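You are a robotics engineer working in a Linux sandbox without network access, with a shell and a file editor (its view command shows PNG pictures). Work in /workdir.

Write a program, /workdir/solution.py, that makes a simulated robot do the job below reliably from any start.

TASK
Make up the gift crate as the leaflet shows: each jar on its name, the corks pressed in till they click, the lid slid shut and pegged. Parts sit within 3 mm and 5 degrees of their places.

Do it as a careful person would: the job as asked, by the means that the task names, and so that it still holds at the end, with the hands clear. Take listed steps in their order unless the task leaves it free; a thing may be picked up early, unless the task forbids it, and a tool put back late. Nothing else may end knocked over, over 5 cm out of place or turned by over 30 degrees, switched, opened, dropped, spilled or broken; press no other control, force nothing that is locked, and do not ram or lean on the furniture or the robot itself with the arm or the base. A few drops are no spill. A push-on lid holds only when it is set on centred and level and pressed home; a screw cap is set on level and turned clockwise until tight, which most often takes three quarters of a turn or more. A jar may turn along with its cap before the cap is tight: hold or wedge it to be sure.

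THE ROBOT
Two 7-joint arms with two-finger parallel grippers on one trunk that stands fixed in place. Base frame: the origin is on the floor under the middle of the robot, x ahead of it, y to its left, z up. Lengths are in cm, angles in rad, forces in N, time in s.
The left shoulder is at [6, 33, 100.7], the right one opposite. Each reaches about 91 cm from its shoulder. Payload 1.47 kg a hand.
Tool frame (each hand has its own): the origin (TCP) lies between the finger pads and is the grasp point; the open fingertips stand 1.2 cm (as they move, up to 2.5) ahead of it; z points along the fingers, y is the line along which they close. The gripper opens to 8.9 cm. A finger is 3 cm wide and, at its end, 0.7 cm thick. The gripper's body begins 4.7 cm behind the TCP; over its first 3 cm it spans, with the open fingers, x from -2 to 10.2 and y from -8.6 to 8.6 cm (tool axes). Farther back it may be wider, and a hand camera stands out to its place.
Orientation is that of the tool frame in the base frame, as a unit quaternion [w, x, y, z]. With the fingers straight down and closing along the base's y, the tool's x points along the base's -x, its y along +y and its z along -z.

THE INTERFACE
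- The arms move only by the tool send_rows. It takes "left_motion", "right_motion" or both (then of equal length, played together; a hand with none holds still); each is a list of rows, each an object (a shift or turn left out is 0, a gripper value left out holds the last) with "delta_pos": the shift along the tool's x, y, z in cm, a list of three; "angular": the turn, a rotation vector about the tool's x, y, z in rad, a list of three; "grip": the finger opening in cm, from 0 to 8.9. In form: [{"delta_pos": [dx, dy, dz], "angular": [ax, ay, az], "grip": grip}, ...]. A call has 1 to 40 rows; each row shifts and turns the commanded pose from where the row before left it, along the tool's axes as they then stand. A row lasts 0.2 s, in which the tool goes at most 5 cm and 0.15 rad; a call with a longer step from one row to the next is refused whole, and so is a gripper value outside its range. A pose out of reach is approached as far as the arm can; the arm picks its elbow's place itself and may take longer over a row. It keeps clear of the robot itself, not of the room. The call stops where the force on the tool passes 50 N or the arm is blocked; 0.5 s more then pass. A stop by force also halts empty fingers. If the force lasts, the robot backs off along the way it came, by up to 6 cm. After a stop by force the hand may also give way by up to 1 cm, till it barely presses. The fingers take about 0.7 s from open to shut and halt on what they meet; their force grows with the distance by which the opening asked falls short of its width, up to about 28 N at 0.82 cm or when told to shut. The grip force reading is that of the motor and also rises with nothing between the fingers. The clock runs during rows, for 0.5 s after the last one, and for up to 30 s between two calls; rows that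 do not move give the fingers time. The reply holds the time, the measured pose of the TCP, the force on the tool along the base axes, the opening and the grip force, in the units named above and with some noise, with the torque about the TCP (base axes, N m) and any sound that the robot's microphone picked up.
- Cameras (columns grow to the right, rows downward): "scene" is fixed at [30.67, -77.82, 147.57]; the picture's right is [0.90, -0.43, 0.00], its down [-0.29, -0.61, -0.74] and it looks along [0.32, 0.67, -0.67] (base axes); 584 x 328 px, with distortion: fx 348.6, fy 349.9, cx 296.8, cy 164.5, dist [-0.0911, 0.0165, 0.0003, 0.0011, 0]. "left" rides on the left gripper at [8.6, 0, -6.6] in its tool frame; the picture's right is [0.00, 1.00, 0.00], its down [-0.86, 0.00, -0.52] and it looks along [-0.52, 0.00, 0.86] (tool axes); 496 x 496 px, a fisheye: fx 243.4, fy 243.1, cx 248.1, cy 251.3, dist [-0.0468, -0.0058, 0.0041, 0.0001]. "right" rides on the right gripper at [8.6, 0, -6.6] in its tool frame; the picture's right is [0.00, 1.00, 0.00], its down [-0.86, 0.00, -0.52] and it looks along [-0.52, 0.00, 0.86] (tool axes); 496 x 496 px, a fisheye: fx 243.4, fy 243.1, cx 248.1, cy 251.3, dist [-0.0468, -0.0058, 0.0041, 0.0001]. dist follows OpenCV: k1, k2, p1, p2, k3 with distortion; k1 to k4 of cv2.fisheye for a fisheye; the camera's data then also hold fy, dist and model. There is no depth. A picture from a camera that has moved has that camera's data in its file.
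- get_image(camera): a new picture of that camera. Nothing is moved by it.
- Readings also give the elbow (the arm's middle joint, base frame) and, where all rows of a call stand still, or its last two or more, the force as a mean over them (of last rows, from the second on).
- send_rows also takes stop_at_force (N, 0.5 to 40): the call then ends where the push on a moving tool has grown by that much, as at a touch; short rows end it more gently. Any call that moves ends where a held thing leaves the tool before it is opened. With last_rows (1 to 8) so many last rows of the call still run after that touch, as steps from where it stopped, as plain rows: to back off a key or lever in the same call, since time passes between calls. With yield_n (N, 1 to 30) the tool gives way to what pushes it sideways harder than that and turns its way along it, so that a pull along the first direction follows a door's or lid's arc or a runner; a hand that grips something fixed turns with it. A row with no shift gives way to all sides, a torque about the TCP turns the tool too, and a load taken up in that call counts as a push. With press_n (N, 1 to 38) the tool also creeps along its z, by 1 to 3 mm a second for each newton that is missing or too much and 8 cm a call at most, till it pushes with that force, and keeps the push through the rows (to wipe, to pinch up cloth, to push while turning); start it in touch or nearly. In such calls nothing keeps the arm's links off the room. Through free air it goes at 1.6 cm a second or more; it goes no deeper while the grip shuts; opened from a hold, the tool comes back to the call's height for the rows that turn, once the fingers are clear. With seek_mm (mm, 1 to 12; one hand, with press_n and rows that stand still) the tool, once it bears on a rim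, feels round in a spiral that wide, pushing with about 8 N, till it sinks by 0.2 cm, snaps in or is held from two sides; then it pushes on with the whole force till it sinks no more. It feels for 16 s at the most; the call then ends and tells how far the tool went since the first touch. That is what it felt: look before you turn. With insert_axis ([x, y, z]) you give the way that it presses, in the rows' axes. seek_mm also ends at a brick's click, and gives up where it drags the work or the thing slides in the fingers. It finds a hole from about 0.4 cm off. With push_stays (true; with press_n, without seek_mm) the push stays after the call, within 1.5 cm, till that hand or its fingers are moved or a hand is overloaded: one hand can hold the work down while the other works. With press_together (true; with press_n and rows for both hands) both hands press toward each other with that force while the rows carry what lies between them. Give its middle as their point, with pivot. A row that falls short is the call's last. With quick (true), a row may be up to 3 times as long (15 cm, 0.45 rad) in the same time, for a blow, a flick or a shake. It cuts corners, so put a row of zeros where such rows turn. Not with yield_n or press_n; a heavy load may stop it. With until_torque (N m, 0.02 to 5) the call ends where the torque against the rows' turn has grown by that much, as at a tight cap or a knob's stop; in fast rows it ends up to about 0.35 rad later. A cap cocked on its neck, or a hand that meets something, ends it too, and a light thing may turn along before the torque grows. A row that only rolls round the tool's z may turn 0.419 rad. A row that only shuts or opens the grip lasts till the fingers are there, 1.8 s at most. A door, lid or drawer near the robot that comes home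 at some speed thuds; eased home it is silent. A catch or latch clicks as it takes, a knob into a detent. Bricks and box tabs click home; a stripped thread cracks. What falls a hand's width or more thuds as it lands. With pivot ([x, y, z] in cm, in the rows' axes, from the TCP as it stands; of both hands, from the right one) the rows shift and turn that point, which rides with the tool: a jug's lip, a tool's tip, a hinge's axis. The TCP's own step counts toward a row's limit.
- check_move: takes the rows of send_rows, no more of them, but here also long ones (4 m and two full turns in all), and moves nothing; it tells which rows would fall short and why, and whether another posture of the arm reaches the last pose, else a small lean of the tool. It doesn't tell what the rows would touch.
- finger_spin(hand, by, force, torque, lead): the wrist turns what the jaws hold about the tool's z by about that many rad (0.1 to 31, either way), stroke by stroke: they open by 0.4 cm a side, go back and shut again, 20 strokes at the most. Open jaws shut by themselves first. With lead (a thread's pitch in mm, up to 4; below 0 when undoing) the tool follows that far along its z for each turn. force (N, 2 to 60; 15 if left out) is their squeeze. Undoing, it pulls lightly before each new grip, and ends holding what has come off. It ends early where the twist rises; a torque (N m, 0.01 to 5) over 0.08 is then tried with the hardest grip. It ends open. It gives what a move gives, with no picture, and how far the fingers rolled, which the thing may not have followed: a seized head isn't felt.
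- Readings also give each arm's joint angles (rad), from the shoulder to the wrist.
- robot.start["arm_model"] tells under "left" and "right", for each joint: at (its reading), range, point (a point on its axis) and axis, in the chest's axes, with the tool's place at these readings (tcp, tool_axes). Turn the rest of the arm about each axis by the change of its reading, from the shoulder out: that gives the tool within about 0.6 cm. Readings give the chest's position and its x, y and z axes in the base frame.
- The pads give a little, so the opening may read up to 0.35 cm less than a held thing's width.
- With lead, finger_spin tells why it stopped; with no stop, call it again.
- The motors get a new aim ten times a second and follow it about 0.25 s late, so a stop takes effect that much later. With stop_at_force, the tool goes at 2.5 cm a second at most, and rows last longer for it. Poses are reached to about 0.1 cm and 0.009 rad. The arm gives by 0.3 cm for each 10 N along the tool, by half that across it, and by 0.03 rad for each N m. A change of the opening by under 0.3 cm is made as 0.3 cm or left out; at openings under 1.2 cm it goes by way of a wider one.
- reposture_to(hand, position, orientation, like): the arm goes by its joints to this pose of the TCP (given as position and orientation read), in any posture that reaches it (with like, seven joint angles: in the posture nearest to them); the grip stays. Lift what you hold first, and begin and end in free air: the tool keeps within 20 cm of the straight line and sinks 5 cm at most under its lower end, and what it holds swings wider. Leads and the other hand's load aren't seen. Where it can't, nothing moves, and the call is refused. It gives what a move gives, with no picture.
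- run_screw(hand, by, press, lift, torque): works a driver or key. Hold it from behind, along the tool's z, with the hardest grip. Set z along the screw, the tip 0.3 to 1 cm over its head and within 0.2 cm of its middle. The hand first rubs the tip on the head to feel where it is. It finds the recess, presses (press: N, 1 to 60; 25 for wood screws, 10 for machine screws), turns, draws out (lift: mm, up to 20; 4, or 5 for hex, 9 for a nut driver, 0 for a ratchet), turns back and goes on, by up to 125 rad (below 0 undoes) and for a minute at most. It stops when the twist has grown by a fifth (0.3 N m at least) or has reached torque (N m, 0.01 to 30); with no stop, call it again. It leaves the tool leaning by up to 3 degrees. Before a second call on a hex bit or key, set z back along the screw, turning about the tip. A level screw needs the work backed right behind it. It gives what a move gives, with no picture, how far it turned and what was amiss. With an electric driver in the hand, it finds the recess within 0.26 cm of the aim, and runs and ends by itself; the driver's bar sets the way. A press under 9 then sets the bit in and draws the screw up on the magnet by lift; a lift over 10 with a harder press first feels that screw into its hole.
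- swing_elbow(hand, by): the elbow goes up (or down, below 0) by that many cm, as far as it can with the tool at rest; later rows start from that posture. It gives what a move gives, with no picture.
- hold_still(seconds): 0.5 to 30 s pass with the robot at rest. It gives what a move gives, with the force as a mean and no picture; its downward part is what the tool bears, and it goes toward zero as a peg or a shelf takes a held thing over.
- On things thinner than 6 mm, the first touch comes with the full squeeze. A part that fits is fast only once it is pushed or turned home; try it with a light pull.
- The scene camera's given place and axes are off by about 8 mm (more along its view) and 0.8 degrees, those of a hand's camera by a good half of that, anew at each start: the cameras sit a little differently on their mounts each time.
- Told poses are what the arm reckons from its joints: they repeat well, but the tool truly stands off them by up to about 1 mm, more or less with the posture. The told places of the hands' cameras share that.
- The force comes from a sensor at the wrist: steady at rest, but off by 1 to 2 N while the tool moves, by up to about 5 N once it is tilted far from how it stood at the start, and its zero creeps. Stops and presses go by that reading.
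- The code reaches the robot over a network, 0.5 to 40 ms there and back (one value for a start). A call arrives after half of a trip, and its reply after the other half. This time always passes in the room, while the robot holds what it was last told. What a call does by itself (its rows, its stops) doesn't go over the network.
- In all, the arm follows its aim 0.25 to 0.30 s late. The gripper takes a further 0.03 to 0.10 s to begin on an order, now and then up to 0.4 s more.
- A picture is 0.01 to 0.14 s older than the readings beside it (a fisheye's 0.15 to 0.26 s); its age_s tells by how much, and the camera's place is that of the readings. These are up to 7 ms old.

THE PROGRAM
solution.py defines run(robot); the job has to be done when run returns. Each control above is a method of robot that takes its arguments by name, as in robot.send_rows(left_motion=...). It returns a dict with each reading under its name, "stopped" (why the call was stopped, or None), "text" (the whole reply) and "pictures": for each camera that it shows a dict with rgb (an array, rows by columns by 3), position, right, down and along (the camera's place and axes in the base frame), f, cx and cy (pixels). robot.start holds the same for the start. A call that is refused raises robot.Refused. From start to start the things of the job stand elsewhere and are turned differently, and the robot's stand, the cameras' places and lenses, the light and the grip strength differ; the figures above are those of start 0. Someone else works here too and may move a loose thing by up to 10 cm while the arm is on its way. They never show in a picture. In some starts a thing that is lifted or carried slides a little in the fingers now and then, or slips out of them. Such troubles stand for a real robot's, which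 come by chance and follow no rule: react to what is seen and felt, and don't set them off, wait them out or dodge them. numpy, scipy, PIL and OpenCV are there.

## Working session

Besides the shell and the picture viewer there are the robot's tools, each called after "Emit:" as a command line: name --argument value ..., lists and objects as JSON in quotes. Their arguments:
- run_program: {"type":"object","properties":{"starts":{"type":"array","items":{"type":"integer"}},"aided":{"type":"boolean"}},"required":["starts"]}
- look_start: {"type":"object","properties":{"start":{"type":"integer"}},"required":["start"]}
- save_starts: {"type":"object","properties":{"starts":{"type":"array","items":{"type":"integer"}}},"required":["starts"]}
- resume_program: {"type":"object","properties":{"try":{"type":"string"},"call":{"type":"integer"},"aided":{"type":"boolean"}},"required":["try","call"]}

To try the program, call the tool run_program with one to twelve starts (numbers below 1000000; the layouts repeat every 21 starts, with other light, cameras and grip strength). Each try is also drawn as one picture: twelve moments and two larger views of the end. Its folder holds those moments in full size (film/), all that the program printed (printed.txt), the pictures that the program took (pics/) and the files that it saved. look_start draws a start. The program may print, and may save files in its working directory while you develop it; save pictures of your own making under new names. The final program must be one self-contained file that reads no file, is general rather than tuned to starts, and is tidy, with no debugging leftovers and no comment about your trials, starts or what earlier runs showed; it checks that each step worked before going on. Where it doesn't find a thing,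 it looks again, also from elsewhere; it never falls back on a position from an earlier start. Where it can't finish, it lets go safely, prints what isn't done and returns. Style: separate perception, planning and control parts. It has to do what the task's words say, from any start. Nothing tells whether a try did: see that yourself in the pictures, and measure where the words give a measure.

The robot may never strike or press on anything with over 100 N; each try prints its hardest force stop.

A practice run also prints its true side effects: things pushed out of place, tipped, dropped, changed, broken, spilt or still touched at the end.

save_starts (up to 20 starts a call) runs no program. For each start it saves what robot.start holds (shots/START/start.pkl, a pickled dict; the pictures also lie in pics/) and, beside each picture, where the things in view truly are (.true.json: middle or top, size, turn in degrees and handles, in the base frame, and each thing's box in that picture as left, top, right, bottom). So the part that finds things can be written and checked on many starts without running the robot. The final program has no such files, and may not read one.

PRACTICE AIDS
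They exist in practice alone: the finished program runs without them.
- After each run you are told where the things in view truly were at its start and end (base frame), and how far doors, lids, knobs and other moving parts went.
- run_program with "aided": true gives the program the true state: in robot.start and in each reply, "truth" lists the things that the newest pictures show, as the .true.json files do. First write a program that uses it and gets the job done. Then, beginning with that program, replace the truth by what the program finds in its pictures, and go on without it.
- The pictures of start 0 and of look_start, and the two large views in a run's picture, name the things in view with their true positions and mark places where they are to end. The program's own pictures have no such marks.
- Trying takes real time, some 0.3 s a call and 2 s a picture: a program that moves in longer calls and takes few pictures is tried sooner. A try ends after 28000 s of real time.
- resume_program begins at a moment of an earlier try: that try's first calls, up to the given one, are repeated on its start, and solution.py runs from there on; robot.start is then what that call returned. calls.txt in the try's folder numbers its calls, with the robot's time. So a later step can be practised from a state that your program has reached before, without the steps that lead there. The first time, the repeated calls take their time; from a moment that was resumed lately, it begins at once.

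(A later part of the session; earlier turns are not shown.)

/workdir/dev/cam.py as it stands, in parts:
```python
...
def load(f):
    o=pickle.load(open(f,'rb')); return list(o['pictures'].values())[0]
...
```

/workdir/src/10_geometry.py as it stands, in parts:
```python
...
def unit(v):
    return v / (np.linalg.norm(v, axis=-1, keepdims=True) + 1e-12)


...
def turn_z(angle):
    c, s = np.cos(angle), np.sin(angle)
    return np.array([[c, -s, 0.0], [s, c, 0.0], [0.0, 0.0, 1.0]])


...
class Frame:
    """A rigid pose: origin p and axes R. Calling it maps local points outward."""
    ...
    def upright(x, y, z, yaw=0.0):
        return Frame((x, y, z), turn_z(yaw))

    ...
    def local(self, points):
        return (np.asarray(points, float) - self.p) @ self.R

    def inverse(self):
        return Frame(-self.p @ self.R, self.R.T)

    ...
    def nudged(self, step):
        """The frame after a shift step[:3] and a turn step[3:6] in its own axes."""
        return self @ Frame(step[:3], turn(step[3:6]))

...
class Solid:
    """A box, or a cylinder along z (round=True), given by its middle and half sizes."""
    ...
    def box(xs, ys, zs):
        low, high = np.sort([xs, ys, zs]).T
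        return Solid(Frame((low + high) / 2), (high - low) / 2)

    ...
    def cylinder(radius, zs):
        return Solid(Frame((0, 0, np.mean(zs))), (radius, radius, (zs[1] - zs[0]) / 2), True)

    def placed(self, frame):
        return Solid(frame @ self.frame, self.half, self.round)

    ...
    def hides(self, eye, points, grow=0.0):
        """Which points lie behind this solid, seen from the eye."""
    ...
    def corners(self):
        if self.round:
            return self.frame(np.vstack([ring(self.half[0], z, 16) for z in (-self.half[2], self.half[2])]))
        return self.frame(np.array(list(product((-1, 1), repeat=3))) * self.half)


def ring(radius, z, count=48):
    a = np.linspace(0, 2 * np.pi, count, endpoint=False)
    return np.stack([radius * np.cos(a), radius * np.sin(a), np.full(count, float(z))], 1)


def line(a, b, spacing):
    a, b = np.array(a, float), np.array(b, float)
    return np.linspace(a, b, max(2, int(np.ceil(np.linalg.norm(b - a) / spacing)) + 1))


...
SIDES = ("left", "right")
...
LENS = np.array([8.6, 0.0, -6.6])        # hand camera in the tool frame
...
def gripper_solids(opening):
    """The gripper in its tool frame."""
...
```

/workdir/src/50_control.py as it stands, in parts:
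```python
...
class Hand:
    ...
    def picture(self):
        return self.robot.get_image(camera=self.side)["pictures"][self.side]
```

```bash
cd /workdir; cat > src/20_kit.py <<'EOF'
# ======================================================================================
# The kit: shapes and colours of its parts, each in a frame under its middle
# ======================================================================================

TABLE_TOP = 74.0
TABLE_RGB = np.array([86.0, 109.0, 132.0])
# Colour under the light that gives the table TABLE_RGB, and the spread of its tone.
COLOURS = {
    "table": (TABLE_RGB, (0.10, 0.10, 1.2)),
    "wood": ((150, 126, 84), (0.16, 0.25, 1.0)),
    "cork": ((140, 113, 77), (0.12, 0.18, 0.7)),
    "bar": ((84, 57, 41), (0.13, 0.16, 0.5)),
    "hole": ((30, 24, 18), (0.30, 0.40, 0.5)),
    "pesto": ((71, 116, 50), (0.20, 0.35, 0.9)),
    "olive": ((45, 44, 47), (0.08, 0.09, 0.35)),
    "pepper": ((133, 42, 33), (0.25, 0.25, 0.9)),
    "honey": ((163, 138, 52), (0.12, 0.25, 0.7)),
    "salt": ((165, 171, 173), (0.07, 0.08, 0.30)),
    "chilli": ((150, 88, 32), (0.18, 0.35, 0.8)),
    "juniper": ((48, 36, 72), (0.18, 0.22, 0.8)),
    "saffron": ((155, 137, 28), (0.12, 0.35, 0.8)),
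}
BACK_ROW = ("pesto", "olive", "pepper", "honey")
FRONT_ROW = ("salt", "chilli", "juniper", "saffron")

# The crate's x runs towards its low end, where the lid goes in; its y points to the back.
PITCH = 6.4
FLOOR, RIM, SILL = 0.6, 7.4, 6.3
GUIDE_TOP = 4.5
CELLS = {name: np.array([PITCH * (i - 1.5), y, FLOOR])
         for row, y in ((BACK_ROW, PITCH / 2), (FRONT_ROW, -PITCH / 2)) for i, name in enumerate(row)}
HOLES = [np.array([13.6, y, SILL]) for y in (4.0, -4.0)]
DIVIDER_HEIGHT, STAND_LIFT = 3.6, 0.4
LID_PLATE, BAR_X, BAR_TOP = 0.4, 12.8, 2.0
CAPPED_HEIGHT, OPEN_HEIGHT = 5.3, 4.2
CORK_RADIUS, CORK_PLUG, CORK_HEIGHT = 1.7, 1.0, 2.1
PEG_SHANK, PEG_HEIGHT, BLOCK_LIFT = 3.1, 4.5, 0.4


class Outline:
    """The silhouette of a convex set of points, showing one colour against another."""

    def __init__(self, points, inside, outside="table", lowest=-np.inf, spot=False):
        self.points, self.lowest, self.spot = np.asarray(points, float), lowest, spot
        self.colours = (inside, outside)

    def trace(self, eye, spacing):
        """Points on the silhouette seen from the eye, and the way it runs at each."""
        ahead = unit(self.points.mean(0) - eye)
        across = unit(np.cross(ahead, [0.31, 0.57, 0.76]))
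        rays = self.points - eye
        flat = rays @ np.stack([across, np.cross(ahead, across)], 1) / np.maximum(rays @ ahead, 1e-3)[:, None]
        loop = self.points[ConvexHull(flat, qhull_options="QJ").vertices]
        points, ways = sample_segments(loop, np.roll(loop, -1, 0), spacing)
        keep = points[:, 2] >= self.lowest
        return points[keep], ways[keep]


class Edges:
    """The border of a flat upward face, given anticlockwise from above, with sides left out."""

    spot = False

    def __init__(self, corners, z, inside, outside="table", sides=None):
        loop = np.c_[corners, np.full(len(corners), z)]
        sides = list(range(len(loop))) if sides is None else list(sides)
        self.starts, self.ends = loop[sides], np.roll(loop, -1, 0)[sides]
        self.colours = (inside, outside)

    def trace(self, eye, spacing):
        points, ways = sample_segments(self.starts, self.ends, spacing)
        return points, -ways


def sample_segments(starts, ends, spacing):
    lengths = np.linalg.norm(ends - starts, axis=1)
    bounds = np.r_[0, np.cumsum(lengths)]
    count = max(16, int(bounds[-1] / spacing))
    at = (np.arange(count) + 0.5) * bounds[-1] / count
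    index = np.searchsorted(bounds, at) - 1
    ways = unit(ends - starts)[index]
    return starts[index] + ways * (at - bounds[index])[:, None], ways


def rectangle(xs, ys):
    return np.array([(xs[0], ys[0]), (xs[1], ys[0]), (xs[1], ys[1]), (xs[0], ys[1])], float)


def lathe(*profile):
    return np.vstack([ring(radius, z) for radius, z in profile])


def prism(corners, zs):
    return np.vstack([np.c_[corners, np.full(len(corners), z)] for z in zs])


class Shape:
    """A kind of part: its colour, plan and height for the search, its contours, its solids."""

    def __init__(self, colour, plan, heights, contours, solids):
        self.colour, self.plan, self.heights = colour, np.array(plan, float), heights
        self.contours, self.solids = contours, solids
        self.round = len(plan) > 8
        self.radius = float(np.linalg.norm(self.plan, axis=1).max())


def name_dots():
    return [Outline(ring(1.1, 0) + CELLS[name] + (0, 0.8, 0), name, "wood", spot=True) for name in CELLS]


def crate_shape():
    outer, inner = rectangle((-13.6, 14.4), (-7.2, 7.2)), rectangle((-12.8, 12.0), (-6.4, 6.4))
    contours = [Edges(outer, RIM, "wood", sides=(0, 2, 3)),
                Edges(inner[::-1], RIM, "wood", "hole", sides=(0, 2, 3)),
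                Edges(rectangle((12.8, 14.4), (-6.2, 6.2)), SILL, "wood", sides=(1,)),
                Edges(rectangle((12.8, 14.4), (-6.2, 6.2)), SILL, "wood", "hole", sides=(3,))]
    contours += [Outline(ring(0.36, 0) + hole, "hole", "wood", spot=True) for hole in HOLES]
    solids = [Solid.box((-13.6, 14.4), (-7.2, 7.2), (0, FLOOR)),
              Solid.box((-13.6, -12.8), (-7.2, 7.2), (0, RIM)),
              Solid.box((12.8, 14.4), (-7.2, 7.2), (0, SILL)),
              Solid.box((-13.6, 14.4), (6.4, 7.2), (0, RIM)),
              Solid.box((-13.6, 14.4), (-7.2, -6.4), (0, RIM))]
    return Shape("wood", outer, (0, RIM), contours + name_dots(), solids)


def divider_shape(length):
    half, top = length / 2, DIVIDER_HEIGHT
    side = [(-half, 0), (half, 0), (half, top - 0.3), (half - 0.3, top), (0.3 - half, top), (-half, top - 0.3)]
    points = [(x, y, z) for x, z in side for y in (-0.15, 0.15)]
    return Shape("wood", rectangle((-half, half), (-0.15, 0.15)), (0, top), [Outline(points, "wood")],
                 [Solid.box((-half, half), (-0.15, 0.15), (0, top))])


def jar_shape(name):
    if name in BACK_ROW:
        top, profile = CAPPED_HEIGHT, [(2.1, 0), (2.1, 3.9), (2.0, 5.2), (1.93, 5.3)]
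    else:
        top, profile = OPEN_HEIGHT, [(2.1, 0), (2.1, 3.1), (1.97, 4.2)]
    return Shape(name, ring(2.05, 0, 24)[:, :2], (2.2, top), [Outline(lathe(*profile), name, lowest=2.2)],
                 [Solid.cylinder(2.1, (0, top))])


def cork_shape():
    head = lathe((CORK_RADIUS, CORK_PLUG), (CORK_RADIUS, CORK_HEIGHT))
    return Shape("cork", ring(CORK_RADIUS, 0, 24)[:, :2], (CORK_PLUG, CORK_HEIGHT), [Outline(head, "cork")],
                 [Solid.cylinder(CORK_RADIUS, (CORK_PLUG, CORK_HEIGHT)), Solid.cylinder(1.3, (0, CORK_PLUG))])


def lid_shape():
    plate = [(-13.6, 6.4), (-13.6, -6.4), (-12.7, -6.75), (12.0, -6.75), (12.0, 6.75), (-12.7, 6.75)]
    bar = rectangle((12.0, 13.6), (-6.25, 6.25))
    contours = [Edges(plate, LID_PLATE, "wood", sides=(0, 2, 4)),
                Edges(plate, LID_PLATE, "wood", "bar", sides=(3,)),
                Edges(bar, BAR_TOP, "bar", sides=(0, 1, 2))]
    contours += [Outline(ring(0.38, BAR_TOP) + (BAR_X, hole[1], 0), "hole", "bar", spot=True) for hole in HOLES]
    solids = [Solid.box((-13.6, 12.0), (-6.75, 6.75), (0, LID_PLATE)),
              Solid.box((12.0, 13.6), (-6.25, 6.25), (0, BAR_TOP))]
    return Shape("wood", rectangle((-13.6, 12.0), (-6.75, 6.75)), (0, LID_PLATE), contours, solids)


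def peg_shape():
    head = lathe((0.8, PEG_SHANK), (0.8, PEG_HEIGHT - 0.12), (0.7, PEG_HEIGHT))
    return Shape("pepper", ring(0.8, 0, 16)[:, :2], (PEG_SHANK, PEG_HEIGHT), [Outline(head, "pepper", "olive")],
                 [Solid.cylinder(0.8, (PEG_SHANK, PEG_HEIGHT)), Solid.cylinder(0.25, (0, PEG_SHANK))])


CRATE, LID, CORK, PEG = crate_shape(), lid_shape(), cork_shape(), peg_shape()
LONG_DIVIDER, SHORT_DIVIDER = divider_shape(25.5), divider_shape(12.7)
JARS = {name: jar_shape(name) for name in CELLS}
EOF
cat > src/30_perception.py <<'EOF'
# ======================================================================================
# Perception
# ======================================================================================

LENS_AXES = np.array([[0.0, -0.85617, -0.5167], [1.0, 0.0, 0.0], [0.0, -0.5167, 0.85617]])


def tone_of(rgb):
    """Two hue ratios and the brightness, all logarithmic."""
    log = np.log(np.asarray(rgb, np.float32) + 12.0)
    return np.stack([log[..., 0] - log[..., 1], log[..., 2] - log[..., 1], log.mean(-1)], -1)


class View:
    """A hand camera's picture, balanced on the table's colour, and where it was taken from."""

    def __init__(self, picture, tcp, opening, mount_error):
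        axes = np.stack([picture["right"], picture["down"], picture["along"]], 1)
        self.tool = Frame(tcp, Rotation.from_matrix(axes @ LENS_AXES.T).as_matrix())
        self.focal = np.array([picture["f"], picture["fy"]])
        self.centre = np.array([picture["cx"], picture["cy"]])
        self.dist = np.array(picture["dist"], float)
        self.opening = opening
        self.remount(mount_error)
        self.rgb = self.balanced(np.asarray(picture["rgb"], np.float32))
        self.tone = tone_of(cv2.GaussianBlur(self.rgb, (0, 0), 0.8))

    def remount(self, mount_error):
        self.eye = self.tool @ Frame(LENS, LENS_AXES).nudged(mount_error)

    @staticmethod
    def balanced(rgb):
        red, green, blue = np.moveaxis(rgb, -1, 0)
        table = (blue > 1.2 * red) & (blue > 1.05 * green) & (green > 1.05 * red) & (blue > 55)
        if table.sum() < 1500:
            return rgb
        return rgb * (TABLE_RGB / np.median(rgb[table], 0)).astype(np.float32)

    def spread(self, angle):
        a2, k = angle * angle, self.dist
        return 1 + a2 * (k[0] + a2 * (k[1] + a2 * (k[2] + a2 * k[3])))

    def project(self, points):
        q = self.eye.local(points)
        radius = np.hypot(q[..., 0], q[..., 1]) + 1e-9
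        angle = np.minimum(np.arctan2(radius, q[..., 2]), 1.6)
        return q[..., :2] * (angle * self.spread(angle) / radius)[..., None] * self.focal + self.centre

    def sees(self, points, blockers=(), margin=0.15):
        """Which points are inside the picture and clear of the gripper and of the blockers."""
        middle = (np.array(self.rgb.shape[1::-1]) - 1) / 2
        seen = np.linalg.norm(self.project(points) - middle, axis=-1) < middle[0] - 10
        for solid in gripper_solids(self.opening):
            seen &= ~solid.placed(self.tool).hides(self.eye.p, points, margin)
        for solid in blockers:
            seen &= ~solid.hides(self.eye.p, points)
        return seen

    def likeness(self, colour):
        """How like a colour each pixel is, from 0 to 1."""
        rgb, spread = COLOURS[colour]
        off = (self.tone - tone_of(rgb)) / np.array(spread, np.float32)
        return np.exp(-0.25 * (off ** 2).sum(-1) ** 1.5)

    def lookup(self, image, pixels):
        flat = pixels.reshape(-1, pixels.shape[-2] if pixels.ndim > 2 else 1, 2).astype(np.float32)
        return cv2.remap(image, flat, None, cv2.INTER_LINEAR).reshape(pixels.shape[:-1] + image.shape[2:])

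    def sample(self, image, points):
        return self.lookup(image, self.project(points))


def search(view, shape, base, centre, reach, yaws=(0.0,), count=1, blockers=()):
    """The likeliest upright places of a shape standing at height base, as (score, frame)."""
    low, high = base + np.array(shape.heights)
    cell = 0.1 if np.ptp(shape.plan, axis=0).min() < 5 else 0.2
    half = reach + shape.radius + 5.0
    axis = np.arange(-half, half, cell)
    ground = np.stack(np.broadcast_arrays(centre[0] + axis[:, None], centre[1] + axis, high), -1)
    coarse = ground[::3, ::3]
    seen = np.kron(view.sees(coarse, blockers, 0.3), np.ones((3, 3)))[:len(axis), :len(axis)].astype(np.float32)
    own = view.sample(view.likeness(shape.colour), ground)
    contrast = ndimage.gaussian_filter(own - view.sample(view.likeness("table"), ground), 0.8)

    stride = 2 if shape.radius < 13 else 3
    near = np.hypot(axis[:, None], axis) <= reach
    if shape is not CRATE:
        near &= ndimage.maximum_filter(own * seen, 3 if cell < 0.2 else 15) > 0.4
    seeds = ground[::stride, ::stride, :2][near[::stride, ::stride]].astype(np.float32)
    if not len(seeds):
        return []

    rim, normals = plan_samples(shape.plan)
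    inset = min(0.45, np.ptp(shape.plan, axis=0).min() / 2)
    eye, shrink = view.eye.p[:2], (view.eye.p[2] - high) / (view.eye.p[2] - low)
    scores = []
    for yaw in yaws:
        r = turn_z(yaw)[:2, :2]
        top, outward = seeds[:, None] + rim @ r.T, normals @ r.T
        slide = (eye - top) * (1 - shrink)
        edge = top + slide * ((slide * outward).sum(-1, keepdims=True) > 0)
        inner, outer = (tuple(np.moveaxis(np.clip((edge + outward * step - ground[0, 0, :2]) / cell + 0.5,
                                                  0, len(axis) - 1).astype(int), -1, 0)) for step in (-inset, 0.4))
        weight = seen[inner] * seen[outer]
        scores.append((weight * (contrast[inner] - contrast[outer])).sum(1) / (1.4 * weight.sum(1) + 0.6 * len(rim)))
    best, which = np.max(scores, 0), np.argmax(scores, 0)
    found = []
    while len(found) < count and best.max() > 0:
        k = best.argmax()
        frame = Frame.upright(*seeds[k], base, yaws[which[k]])
        found.append((float(best[k]), frame))
        offsets = np.abs((seeds - seeds[k]) @ frame.R[:2, :2])
        best = np.where((offsets < np.ptp(shape.plan, axis=0) * 0.7 + (0, 1.2 * (not shape.round))).all(1), 0, best)
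    return found


def plan_samples(plan):
    """Points along a plan's border with their outward normals; short sides get several too."""
    points, normals = [], []
    for a, b in zip(plan, np.roll(plan, -1, 0)):
        count = 1 if len(plan) > 8 else max(4, int(np.linalg.norm(b - a) / 1.8))
        points += [a + (b - a) * (k + 0.5) / count for k in range(count)]
        normals += [unit(b - a)[::-1] * (1, -1)] * count
    return np.array(points), np.array(normals)


class Matches:
    """Contour points of a shape in one view, each with the edge found across it."""

    def __init__(self, view, shape, frame, reach, blockers=(), contours=None):
        self.view = view
        eye = frame.local(view.eye.p)
        hiders = list(blockers) + [Solid(frame @ s.frame, s.half - 0.14, s.round) for s in shape.solids]
        parts = [(np.zeros((0, 3)), np.zeros((0, 2)), np.zeros((0, 2)), np.zeros(0))]
        for contour in contours or shape.contours:
            points, ways = contour.trace(eye, min(0.45, shape.radius / 8))
            world = frame(points)
            seen = view.sees(world + 0.05 * unit(view.eye.p - world), hiders)
            if seen.sum() < (0.8 * len(points) if contour.spot else 1):
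                continue
            pixels = view.project(world[seen])
            along = unit(view.project(frame(points[seen] + 0.02 * ways[seen])) - pixels)
            normals = along[:, ::-1] * (1, -1)
            offsets, strength = find_edges(view, pixels, normals, contour.colours, reach)
            if contour.spot and reach < 4:
                offsets -= np.median(offsets)
            parts.append((points[seen], pixels + normals * offsets[:, None], normals, strength))
        self.points, self.targets, self.normals, strength = (np.concatenate(column) for column in zip(*parts))
        self.weights = np.clip(strength / 6.0, 0.0, 1.0)

    def misses(self, frame):
        """Distance in pixels of each contour point from its edge."""
        return ((self.view.project(frame(self.points)) - self.targets) * self.normals).sum(1)

    def agreeing(self, frame):
        return (np.abs(self.misses(frame)) < 1.3) & (self.weights > 0.4)


def find_edges(view, pixels, normals, colours, reach):
    """Where along each normal the picture changes most from the inner to the outer colour."""
    steps = np.arange(-reach - 3, reach + 3.1, 0.5)
    inside, outside = (np.array(COLOURS[name][0], float) for name in colours)
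    change = unit(inside - outside)
    if colours[1] == "table" and colours[0] not in ("olive", "salt"):
        change = unit(change - 0.75 * (change @ unit(outside)) * unit(outside))
    across = pixels[:, None] + normals[:, None] * steps[:, None]
    profile = sum(view.lookup(view.rgb, across + normals[:, None, ::-1] * (k, -k)) for k in (-1.2, 0, 1.2)) / 3
    drop = -2 * ndimage.gaussian_filter1d(profile @ change, 1.8, axis=1, order=1)
    favoured = np.minimum(drop, 0.3 * drop + 8) * np.exp(-0.5 * (steps / (1.2 * reach)) ** 2)
    k, rows = favoured[:, 6:-6].argmax(1) + 6, np.arange(len(pixels))
    k += np.argmax([drop[rows, k + j] for j in range(-2, 3)], 0) - 2
    a, b, c = (drop[rows, k + j] for j in (-1, 0, 1))
    peak = (b >= a) & (b >= c)
    return steps[k] + 0.25 * np.where(peak, (a - c) / np.minimum(a - 2 * b + c, -1e-6), 0), b * peak


class Fit:
    """A shape's pose fitted to the edges in views, moving only along the given freedoms.

    A freedom is (axis, spread): axes 0-2 shift and 3-5 turn it, about and along `about`.
    """

    def __init__(self, views, shape, frame, freedoms, blockers=(), reaches=(9, 5, 3, 2), about=None):
        about = about or Frame(frame.p)
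        axes, spreads = (np.array(column) for column in zip(*freedoms))
        rest = about.inverse() @ frame

        def posed(x):
            step = np.zeros(6)
            step[axes] = x
            return about.nudged(step) @ rest

        def residuals(x):
            pose = posed(x)
            return np.concatenate([m.misses(pose) * m.weights for m in matches] + [x / spreads])

        x = np.zeros(len(axes))
        for reach in reaches:
            matches = [Matches(view, shape, posed(x), reach, blockers) for view in views]
            result = least_squares(residuals, x, loss="cauchy", f_scale=max(0.6, reach / 4), x_scale=spreads / 10,
                                   max_nfev=15)
            x = result.x
        self.frame = posed(x)
        agreeing = np.concatenate([m.agreeing(self.frame) for m in matches])
        self.count = int(agreeing.sum())
        self.share = self.count / max(len(agreeing), 1)
        rows = result.jac[np.r_[agreeing, np.ones(len(axes), bool)]]
        self.doubt = np.sqrt(np.diag(np.linalg.pinv(rows.T @ rows)))


def sliding(shape):
    """The freedoms of a shape that stands on something level."""
    return [(0, 2.0), (1, 2.0)] + ([] if shape.round else [(5, 0.3)])


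def calibrate(views, frames):
    """The camera's mount error and the crate's frame, from the name dots seen from several sides.

    Also gives the share of the dots' edges that agree, which is low if the crate moved meanwhile.
    """
    dots = name_dots()
    frames = [Fit([view], CRATE, frame, sliding(CRATE) + [(2, 1.0), (3, 0.03), (4, 0.03)]).frame
              for view, frame in zip(views, frames)]
    x = np.r_[np.zeros(6), frames[0].p, frames[0].yaw]

    def residuals(x):
        for view in views:
            view.remount(x[:6])
        crate = Frame.upright(*x[6:])
        return np.concatenate([m.misses(crate) * m.weights for m in matches] + [x[:3] / 0.5, x[3:6] / 0.008])

    for reach in (3, 2, 2):
        matches = [Matches(view, CRATE, frame, reach, contours=dots) for view, frame in zip(views, frames)]
        x = least_squares(residuals, x, loss="soft_l1", f_scale=0.5, x_scale="jac").x
        residuals(x)
        frames = [Frame.upright(*x[6:])] * len(views)
    share = min((m.agreeing(frames[0]).sum() / max(len(m.points), 48) for m in matches))
    return x[:6], frames[0], share
EOF
cat > dev/lib.py <<'EOF'
import glob,pickle,time,sys
for _f in sorted(glob.glob('/workdir/src/*.py')): exec(compile(open(_f).read(),_f,'exec'))
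np.set_printoptions(precision=3,suppress=True,linewidth=170)
def mkview(d,err=np.zeros(6)): return View(d['pic'],d['read'][d['side']+'_position'],d['read'][d['side']+'_grip_width'],err)
def truth(d,name):
    T=d['truth'] if isinstance(d['truth'],list) else d['truth']['things']
    return [t for t in T if t['name']==name]
def draw(view,items,scale=2,blockers=(),mask=False,crop=None):
    im=cv2.resize(np.clip(view.rgb*1.3,0,255).astype(np.uint8),None,fx=scale,fy=scale,interpolation=cv2.INTER_CUBIC)
    pts=[]
    for shape,frame in items:
        m=Matches(view,shape,frame,2,blockers); ok=m.agreeing(frame); uv=(view.project(frame(m.points))+0.5)*scale-0.5; pts.append(uv)
        for p,o in zip(uv,ok): cv2.circle(im,tuple(np.round(p*8).astype(int)),8,(0,255,0) if o else (255,0,255),-1,cv2.LINE_AA,3)
    if mask:
        for s in gripper_solids(view.opening):
            c=s.placed(view.tool).corners()
            for i in range(8):
                for j in (1,2,4):
                    if not i&j: cv2.polylines(im,[np.round((view.project(line(c[i],c[i|j],0.5))+.5)*scale).astype(np.int32)],False,(0,255,255),1)
    if crop is not None:
        c=np.round((view.project(crop[0])+.5)*scale).astype(int); r=crop[1]
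        im=np.pad(im,((r,r),(r,r),(0,0)))[max(c[1],0):max(c[1],0)+2*r,max(c[0],0):max(c[0],0)+2*r]
    return im
def sheet(f,ims,cols):
    H=max(i.shape[0] for i in ims);W=max(i.shape[1] for i in ims)
    ims=[np.pad(i,((0,H-i.shape[0]),(0,W-i.shape[1]),(0,0))) for i in ims]
    while len(ims)%cols: ims.append(ims[0]*0)
    cv2.imwrite(f,np.ascontiguousarray(np.vstack([np.hstack(ims[j:j+cols]) for j in range(0,len(ims),cols)])[...,::-1]))
EOF
cat > dev/t_cal.py <<'EOF'
exec(open('/workdir/dev/lib.py').read())
out={};ims=[]
for f in sorted(glob.glob('runs/00[67]*/data.pkl')):
    D=pickle.load(open(f,'rb'))
    for side in SIDES:
        ds=[d for d in D if d['side']==side and d['tag'][0]=='c']; vs=[mkview(d) for d in ds]
        t0=time.time()
        (sc,fr),=search(vs[0],CRATE,74,(72,-5),15,np.radians(np.arange(-130,-49,3)))
        t1=time.time()
        fr=Fit(vs[:1],CRATE,fr,sliding(CRATE)).frame
        frs=[search(v,CRATE,74,fr.p,2,[fr.yaw])[0][1] for v in vs]
        err,cr,share=calibrate(vs,frs); t2=time.time()
        t=truth(ds[0],'gift crate')[0]
        ms=np.concatenate([Matches(v,CRATE,cr,2,contours=name_dots()).misses(cr) for v in vs])
        off=np.mean([d['pic']['position']-v.tool(LENS) for d,v in zip(ds,vs)],0)
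        print(f[9:-9],side[0],'%.2f %.1fs %.1fs'%(sc,t1-t0,t2-t1),err,'sh %.2f mad %.2f'%(share,np.median(np.abs(ms))),cr([.4,0,0])-(t['centre'][:2]+[74]),'%.2f'%(np.degrees(cr.yaw)-t['yaw']),off)
        out[f,side]=(err,cr)
        if len(ims)<4: ims.append(draw(vs[len(ims)+1],[(CRATE,cr)],scale=1.6,mask=True))
pickle.dump({k:(e,c.p,c.R) for k,(e,c) in out.items()},open('dev/cals.pkl','wb')); sheet('v/a.png',ims,2)
EOF
rm -f v/a.png; python3 dev/t_cal.py
```

```text
start1 l 0.65 0.2s 0.7s [-0.365 -0.169 -0.167 -0.003  0.003 -0.004] sh 1.00 mad 0.10 [-0.006 -0.18   0.02 ] -0.24 [0.069 0.198 0.088]
start1 r 0.64 0.2s 0.7s [ 0.035  0.126  0.262 -0.002  0.005  0.002] sh 0.99 mad 0.09 [ 0.01  -0.042  0.015] 0.06 [ 0.058 -0.015 -0.019]
start10 l 0.71 0.2s 0.7s [-0.073 -0.058  0.121 -0.003  0.005 -0.001] sh 1.00 mad 0.12 [-0.099 -0.029  0.079] -0.48 [-0.118  0.055  0.092]
start10 r 0.57 0.2s 0.8s [-0.214  0.626  0.808  0.     0.004 -0.004] sh 1.00 mad 0.16 [-0.123 -0.04  -0.082] -0.05 [ 0.025  0.027 -0.012]
start12 l 0.65 0.2s 0.8s [-0.132 -0.408 -0.704 -0.007  0.006  0.001] sh 1.00 mad 0.12 [0.001 0.104 0.021] 0.03 [ 0.13  -0.053  0.089]
start12 r 0.56 0.2s 0.8s [-0.506  0.047 -0.599 -0.004  0.008 -0.002] sh 0.99 mad 0.08 [-0.064  0.058  0.082] 0.11 [ 0.    -0.016  0.003]
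start16 l 0.61 0.2s 0.8s [ 0.048  0.251 -0.692 -0.    -0.001  0.002] sh 1.00 mad 0.07 [ 0.004 -0.01   0.018] 0.39 [0.108 0.1   0.091]
start16 r 0.58 0.2s 0.8s [-0.315  0.109 -0.257 -0.    -0.     0.007] sh 0.99 mad 0.13 [-0.062 -0.087  0.011] -0.26 [ 0.029 -0.024 -0.016]
start18 l 0.68 0.2s 0.8s [ 0.112  0.431  0.442 -0.004 -0.    -0.001] sh 1.00 mad 0.10 [-0.152 -0.082 -0.022] -0.43 [-0.067  0.159  0.113]
start18 r 0.74 0.2s 0.7s [ 0.161  0.409  0.172 -0.004  0.002  0.   ] sh 1.00 mad 0.09 [-0.144  0.028 -0.036] -0.56 [ 0.047  0.009 -0.017]
start3 l 0.51 0.2s 0.8s [-0.086  0.123  0.662 -0.006  0.006  0.003] sh 0.99 mad 0.13 [0.002 0.034 0.109] 0.37 [-0.011 -0.156  0.09 ]
start3 r 0.65 0.2s 0.8s [ 0.247 -0.207 -0.169 -0.004 -0.007  0.008] sh 0.96 mad 0.14 [ 0.002  0.04  -0.247] 0.29 [-0.032  0.023 -0.004]
start4 l 0.56 0.2s 0.8s [ 0.022 -0.066  0.406  0.007 -0.006 -0.001] sh 1.00 mad 0.08 [-0.08  -0.026  0.097] 0.21 [ 0.124 -0.122  0.092]
start4 r 0.63 0.2s 0.7s [ 0.244  0.249 -0.057 -0.     0.004  0.004] sh 0.98 mad 0.10 [-0.086  0.058 -0.028] -0.01 [-0.02  -0.029 -0.015]
start5 l 0.77 0.2s 0.8s [ 0.4    0.009  0.302 -0.007  0.01  -0.001] sh 1.00 mad 0.09 [-0.087  0.068  0.075] 0.50 [ 0.132 -0.149  0.105]
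start5 r 0.71 0.2s 0.8s [-0.079  0.062  0.419 -0.001 -0.    -0.003] sh 1.00 mad 0.12 [-0.096  0.095  0.05 ] 0.80 [-0.02  -0.031 -0.027]
start6 l 0.67 0.2s 0.8s [-0.836  0.    -0.067  0.     0.005  0.003] sh 0.96 mad 0.13 [-0.014 -0.053 -0.048] 0.07 [-0.133 -0.016  0.085]
start6 r 0.61 0.2s 0.8s [-0.404 -0.083 -0.509  0.002  0.013  0.01 ] sh 0.96 mad 0.13 [-0.108 -0.078  0.021] -0.44 [0.006 0.027 0.015]
start7 l 0.57 0.2s 0.7s [-0.211 -0.269  0.646  0.003  0.011 -0.002] sh 1.00 mad 0.10 [-0.057  0.042  0.095] 0.34 [-0.093  0.158  0.111]
start7 r 0.69 0.2s 0.7s [-0.006  0.237 -0.285 -0.005  0.003  0.   ] sh 0.98 mad 0.11 [-0.062  0.009  0.053] 0.26 [ 0.047  0.023 -0.022]
start8 l 0.75 0.2s 0.7s [-0.27  -0.008  0.303 -0.003  0.005 -0.005] sh 1.00 mad 0.09 [ 0.009  0.15  -0.227] 0.24 [-0.085 -0.148  0.102]
start8 r 0.66 0.2s 0.7s [ 0.321  0.319 -0.285  0.004  0.003  0.001] sh 1.00 mad 0.16 [-0.097  0.09   0.03 ] -0.74 [-0.026  0.033  0.001]
```

View /workdir/v/a.png

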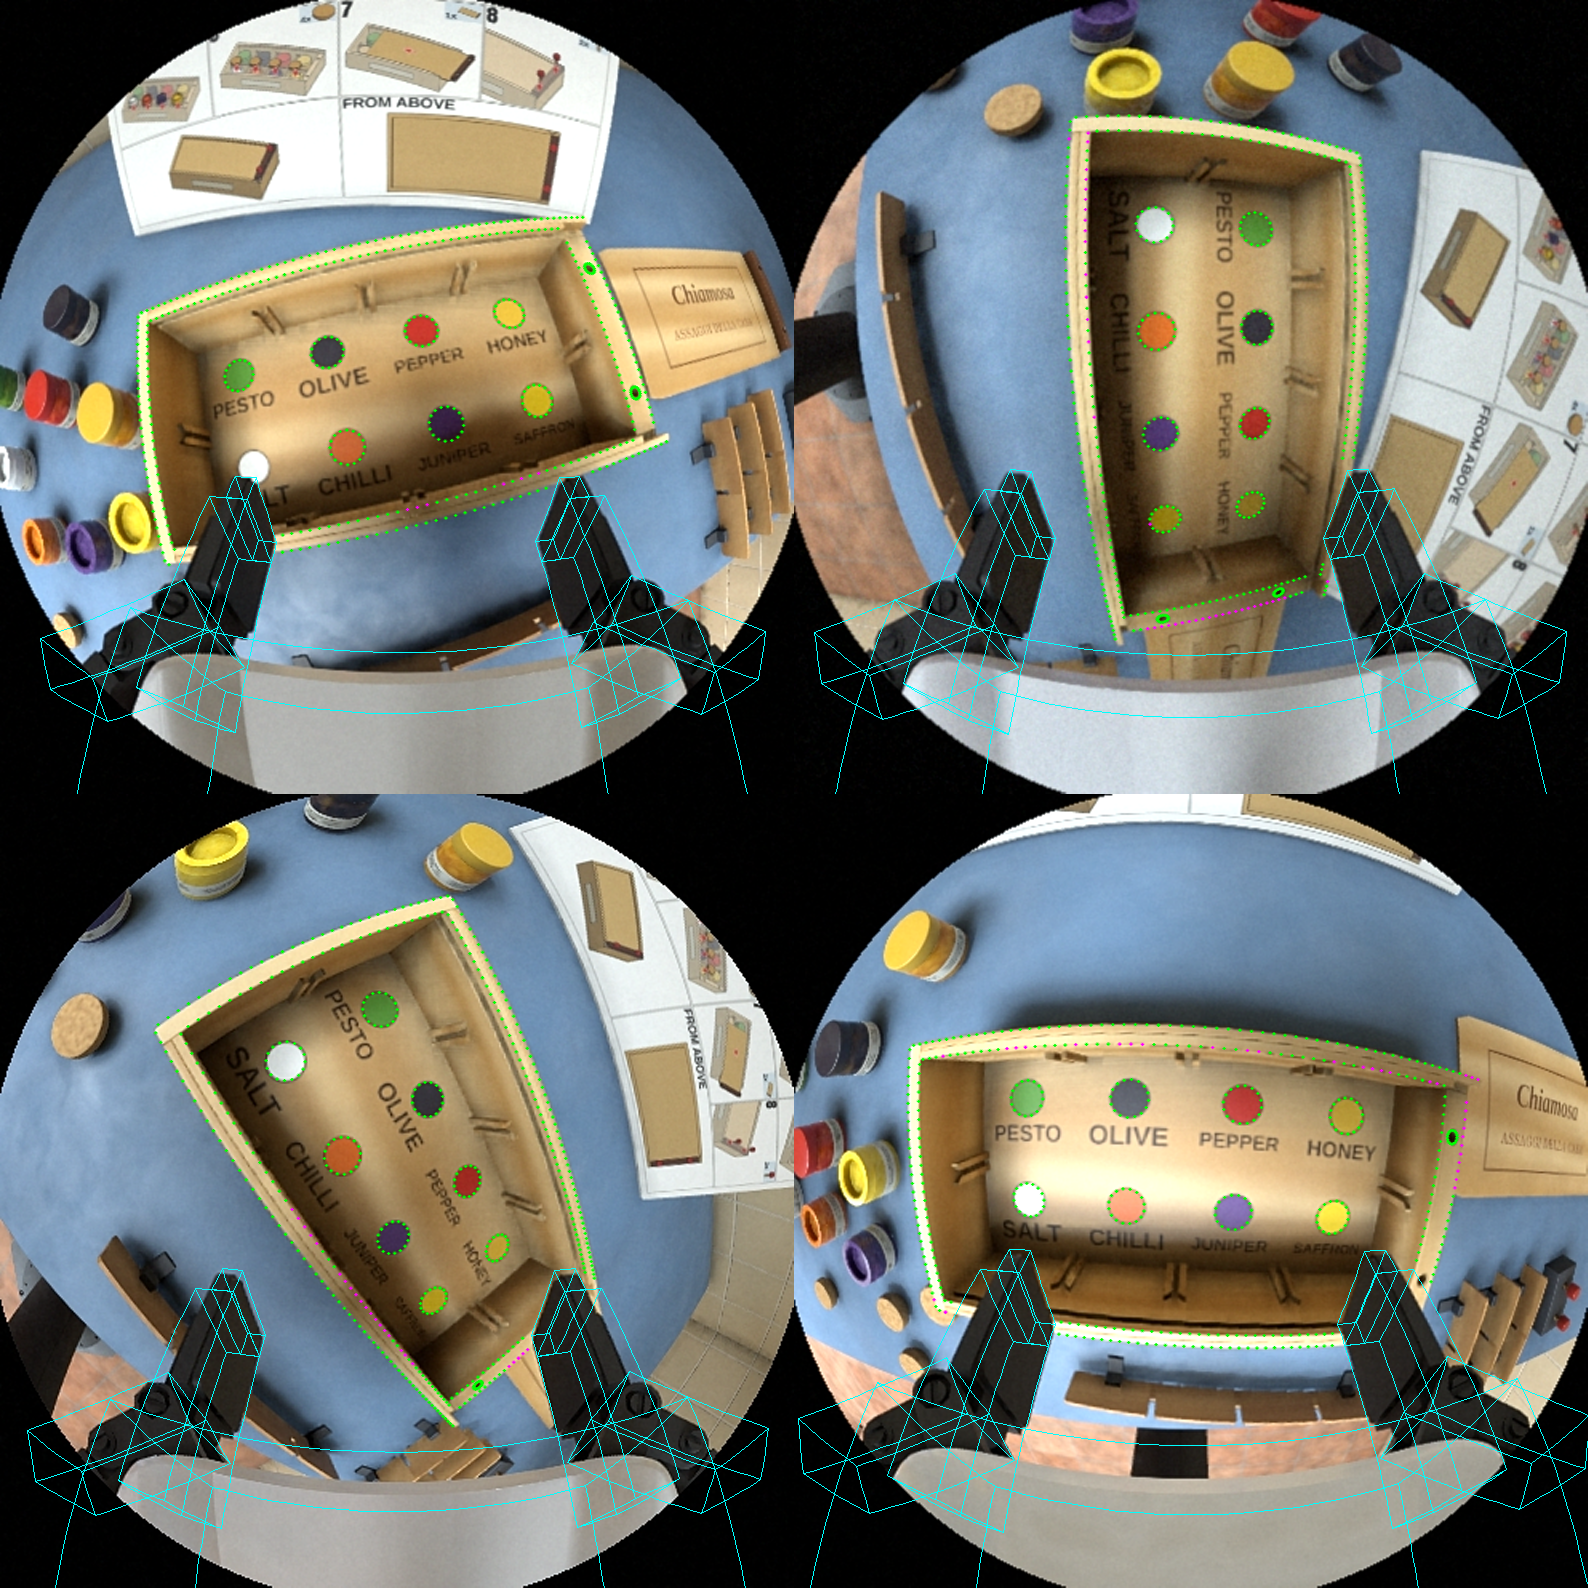

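```bash
cd /workdir && ls -la . src dev runs | head -100
```

```text
.:
total 52
drwxr-xr-x  9 agent agent  4096 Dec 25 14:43 .
drwxr-xr-x 22 root  root   4096 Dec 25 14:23 ..
drwxr-xr-x  2 agent agent  4096 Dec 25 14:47 dev
drwxr-xr-x  2 agent agent  4096 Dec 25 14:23 pics
drwxr-xr-x 17 agent agent  4096 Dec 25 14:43 runs
drwxr-xr-x 22 agent agent  4096 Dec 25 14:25 shots
-rw-r--r--  1 agent agent 11855 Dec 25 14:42 solution.py
drwxr-xr-x  2 agent agent  4096 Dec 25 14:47 src
drwxr-xr-x  3 agent agent  4096 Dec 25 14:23 start0
drwxr-xr-x  2 agent agent  4096 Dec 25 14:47 v

dev:
total 64
drwxr-xr-x 2 agent agent 4096 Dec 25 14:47 .
drwxr-xr-x 9 agent agent 4096 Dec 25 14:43 ..
-rw-r--r-- 1 agent agent 2364 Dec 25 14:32 ba.py
-rw-r--r-- 1 agent agent 3238 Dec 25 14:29 base.py
-rw-r--r-- 1 agent agent  422 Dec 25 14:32 cal0.pkl
-rw-r--r-- 1 agent agent 5795 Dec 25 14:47 cals.pkl
-rw-r--r-- 1 agent agent 2412 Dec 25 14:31 cam.py
-rw-r--r-- 1 agent agent 1468 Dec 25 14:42 collect.py
-rw-r--r-- 1 agent agent 1789 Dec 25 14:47 lib.py
-rw-r--r-- 1 agent agent 1238 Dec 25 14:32 m1.py
-rw-r--r-- 1 agent agent 2309 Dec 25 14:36 m2.py
-rw-r--r-- 1 agent agent  672 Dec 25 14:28 show.py
-rw-r--r-- 1 agent agent 1889 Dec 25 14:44 t.py
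-rw-r--r-- 1 agent agent 1199 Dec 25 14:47 t_cal.py
-rw-r--r-- 1 agent agent  181 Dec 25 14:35 topng.py

runs:
total 68
drwxr-xr-x 17 agent agent 4096 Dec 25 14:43 .
drwxr-xr-x  9 agent agent 4096 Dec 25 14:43 ..
drwxr-xr-x  3 agent agent 4096 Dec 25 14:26 002_start1
drwxr-xr-x  4 agent agent 4096 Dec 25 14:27 003_start0
drwxr-xr-x  4 agent agent 4096 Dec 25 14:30 004_start0
drwxr-xr-x  4 agent agent 4096 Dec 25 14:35 005_start0
drwxr-xr-x  4 agent agent 4096 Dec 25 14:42 006_start1
drwxr-xr-x  4 agent agent 4096 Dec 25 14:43 007_start10
drwxr-xr-x  4 agent agent 4096 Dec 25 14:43 007_start12
drwxr-xr-x  4 agent agent 4096 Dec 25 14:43 007_start16
drwxr-xr-x  4 agent agent 4096 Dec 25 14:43 007_start18
drwxr-xr-x  4 agent agent 4096 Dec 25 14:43 007_start3
drwxr-xr-x  4 agent agent 4096 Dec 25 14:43 007_start4
drwxr-xr-x  4 agent agent 4096 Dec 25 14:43 007_start5
drwxr-xr-x  4 agent agent 4096 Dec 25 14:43 007_start6
drwxr-xr-x  4 agent agent 4096 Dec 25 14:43 007_start7
drwxr-xr-x  4 agent agent 4096 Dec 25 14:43 007_start8

src:
total 44
drwxr-xr-x 2 agent agent  4096 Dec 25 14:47 .
drwxr-xr-x 9 agent agent  4096 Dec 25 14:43 ..
-rw-r--r-- 1 agent agent   478 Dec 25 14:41 00_head.py
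-rw-r--r-- 1 agent agent  6634 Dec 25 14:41 10_geometry.py
-rw-r--r-- 1 agent agent  7758 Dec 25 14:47 20_kit.py
-rw-r--r-- 1 agent agent 11594 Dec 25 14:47 30_perception.py
-rw-r--r-- 1 agent agent  3275 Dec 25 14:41 50_control.py
```

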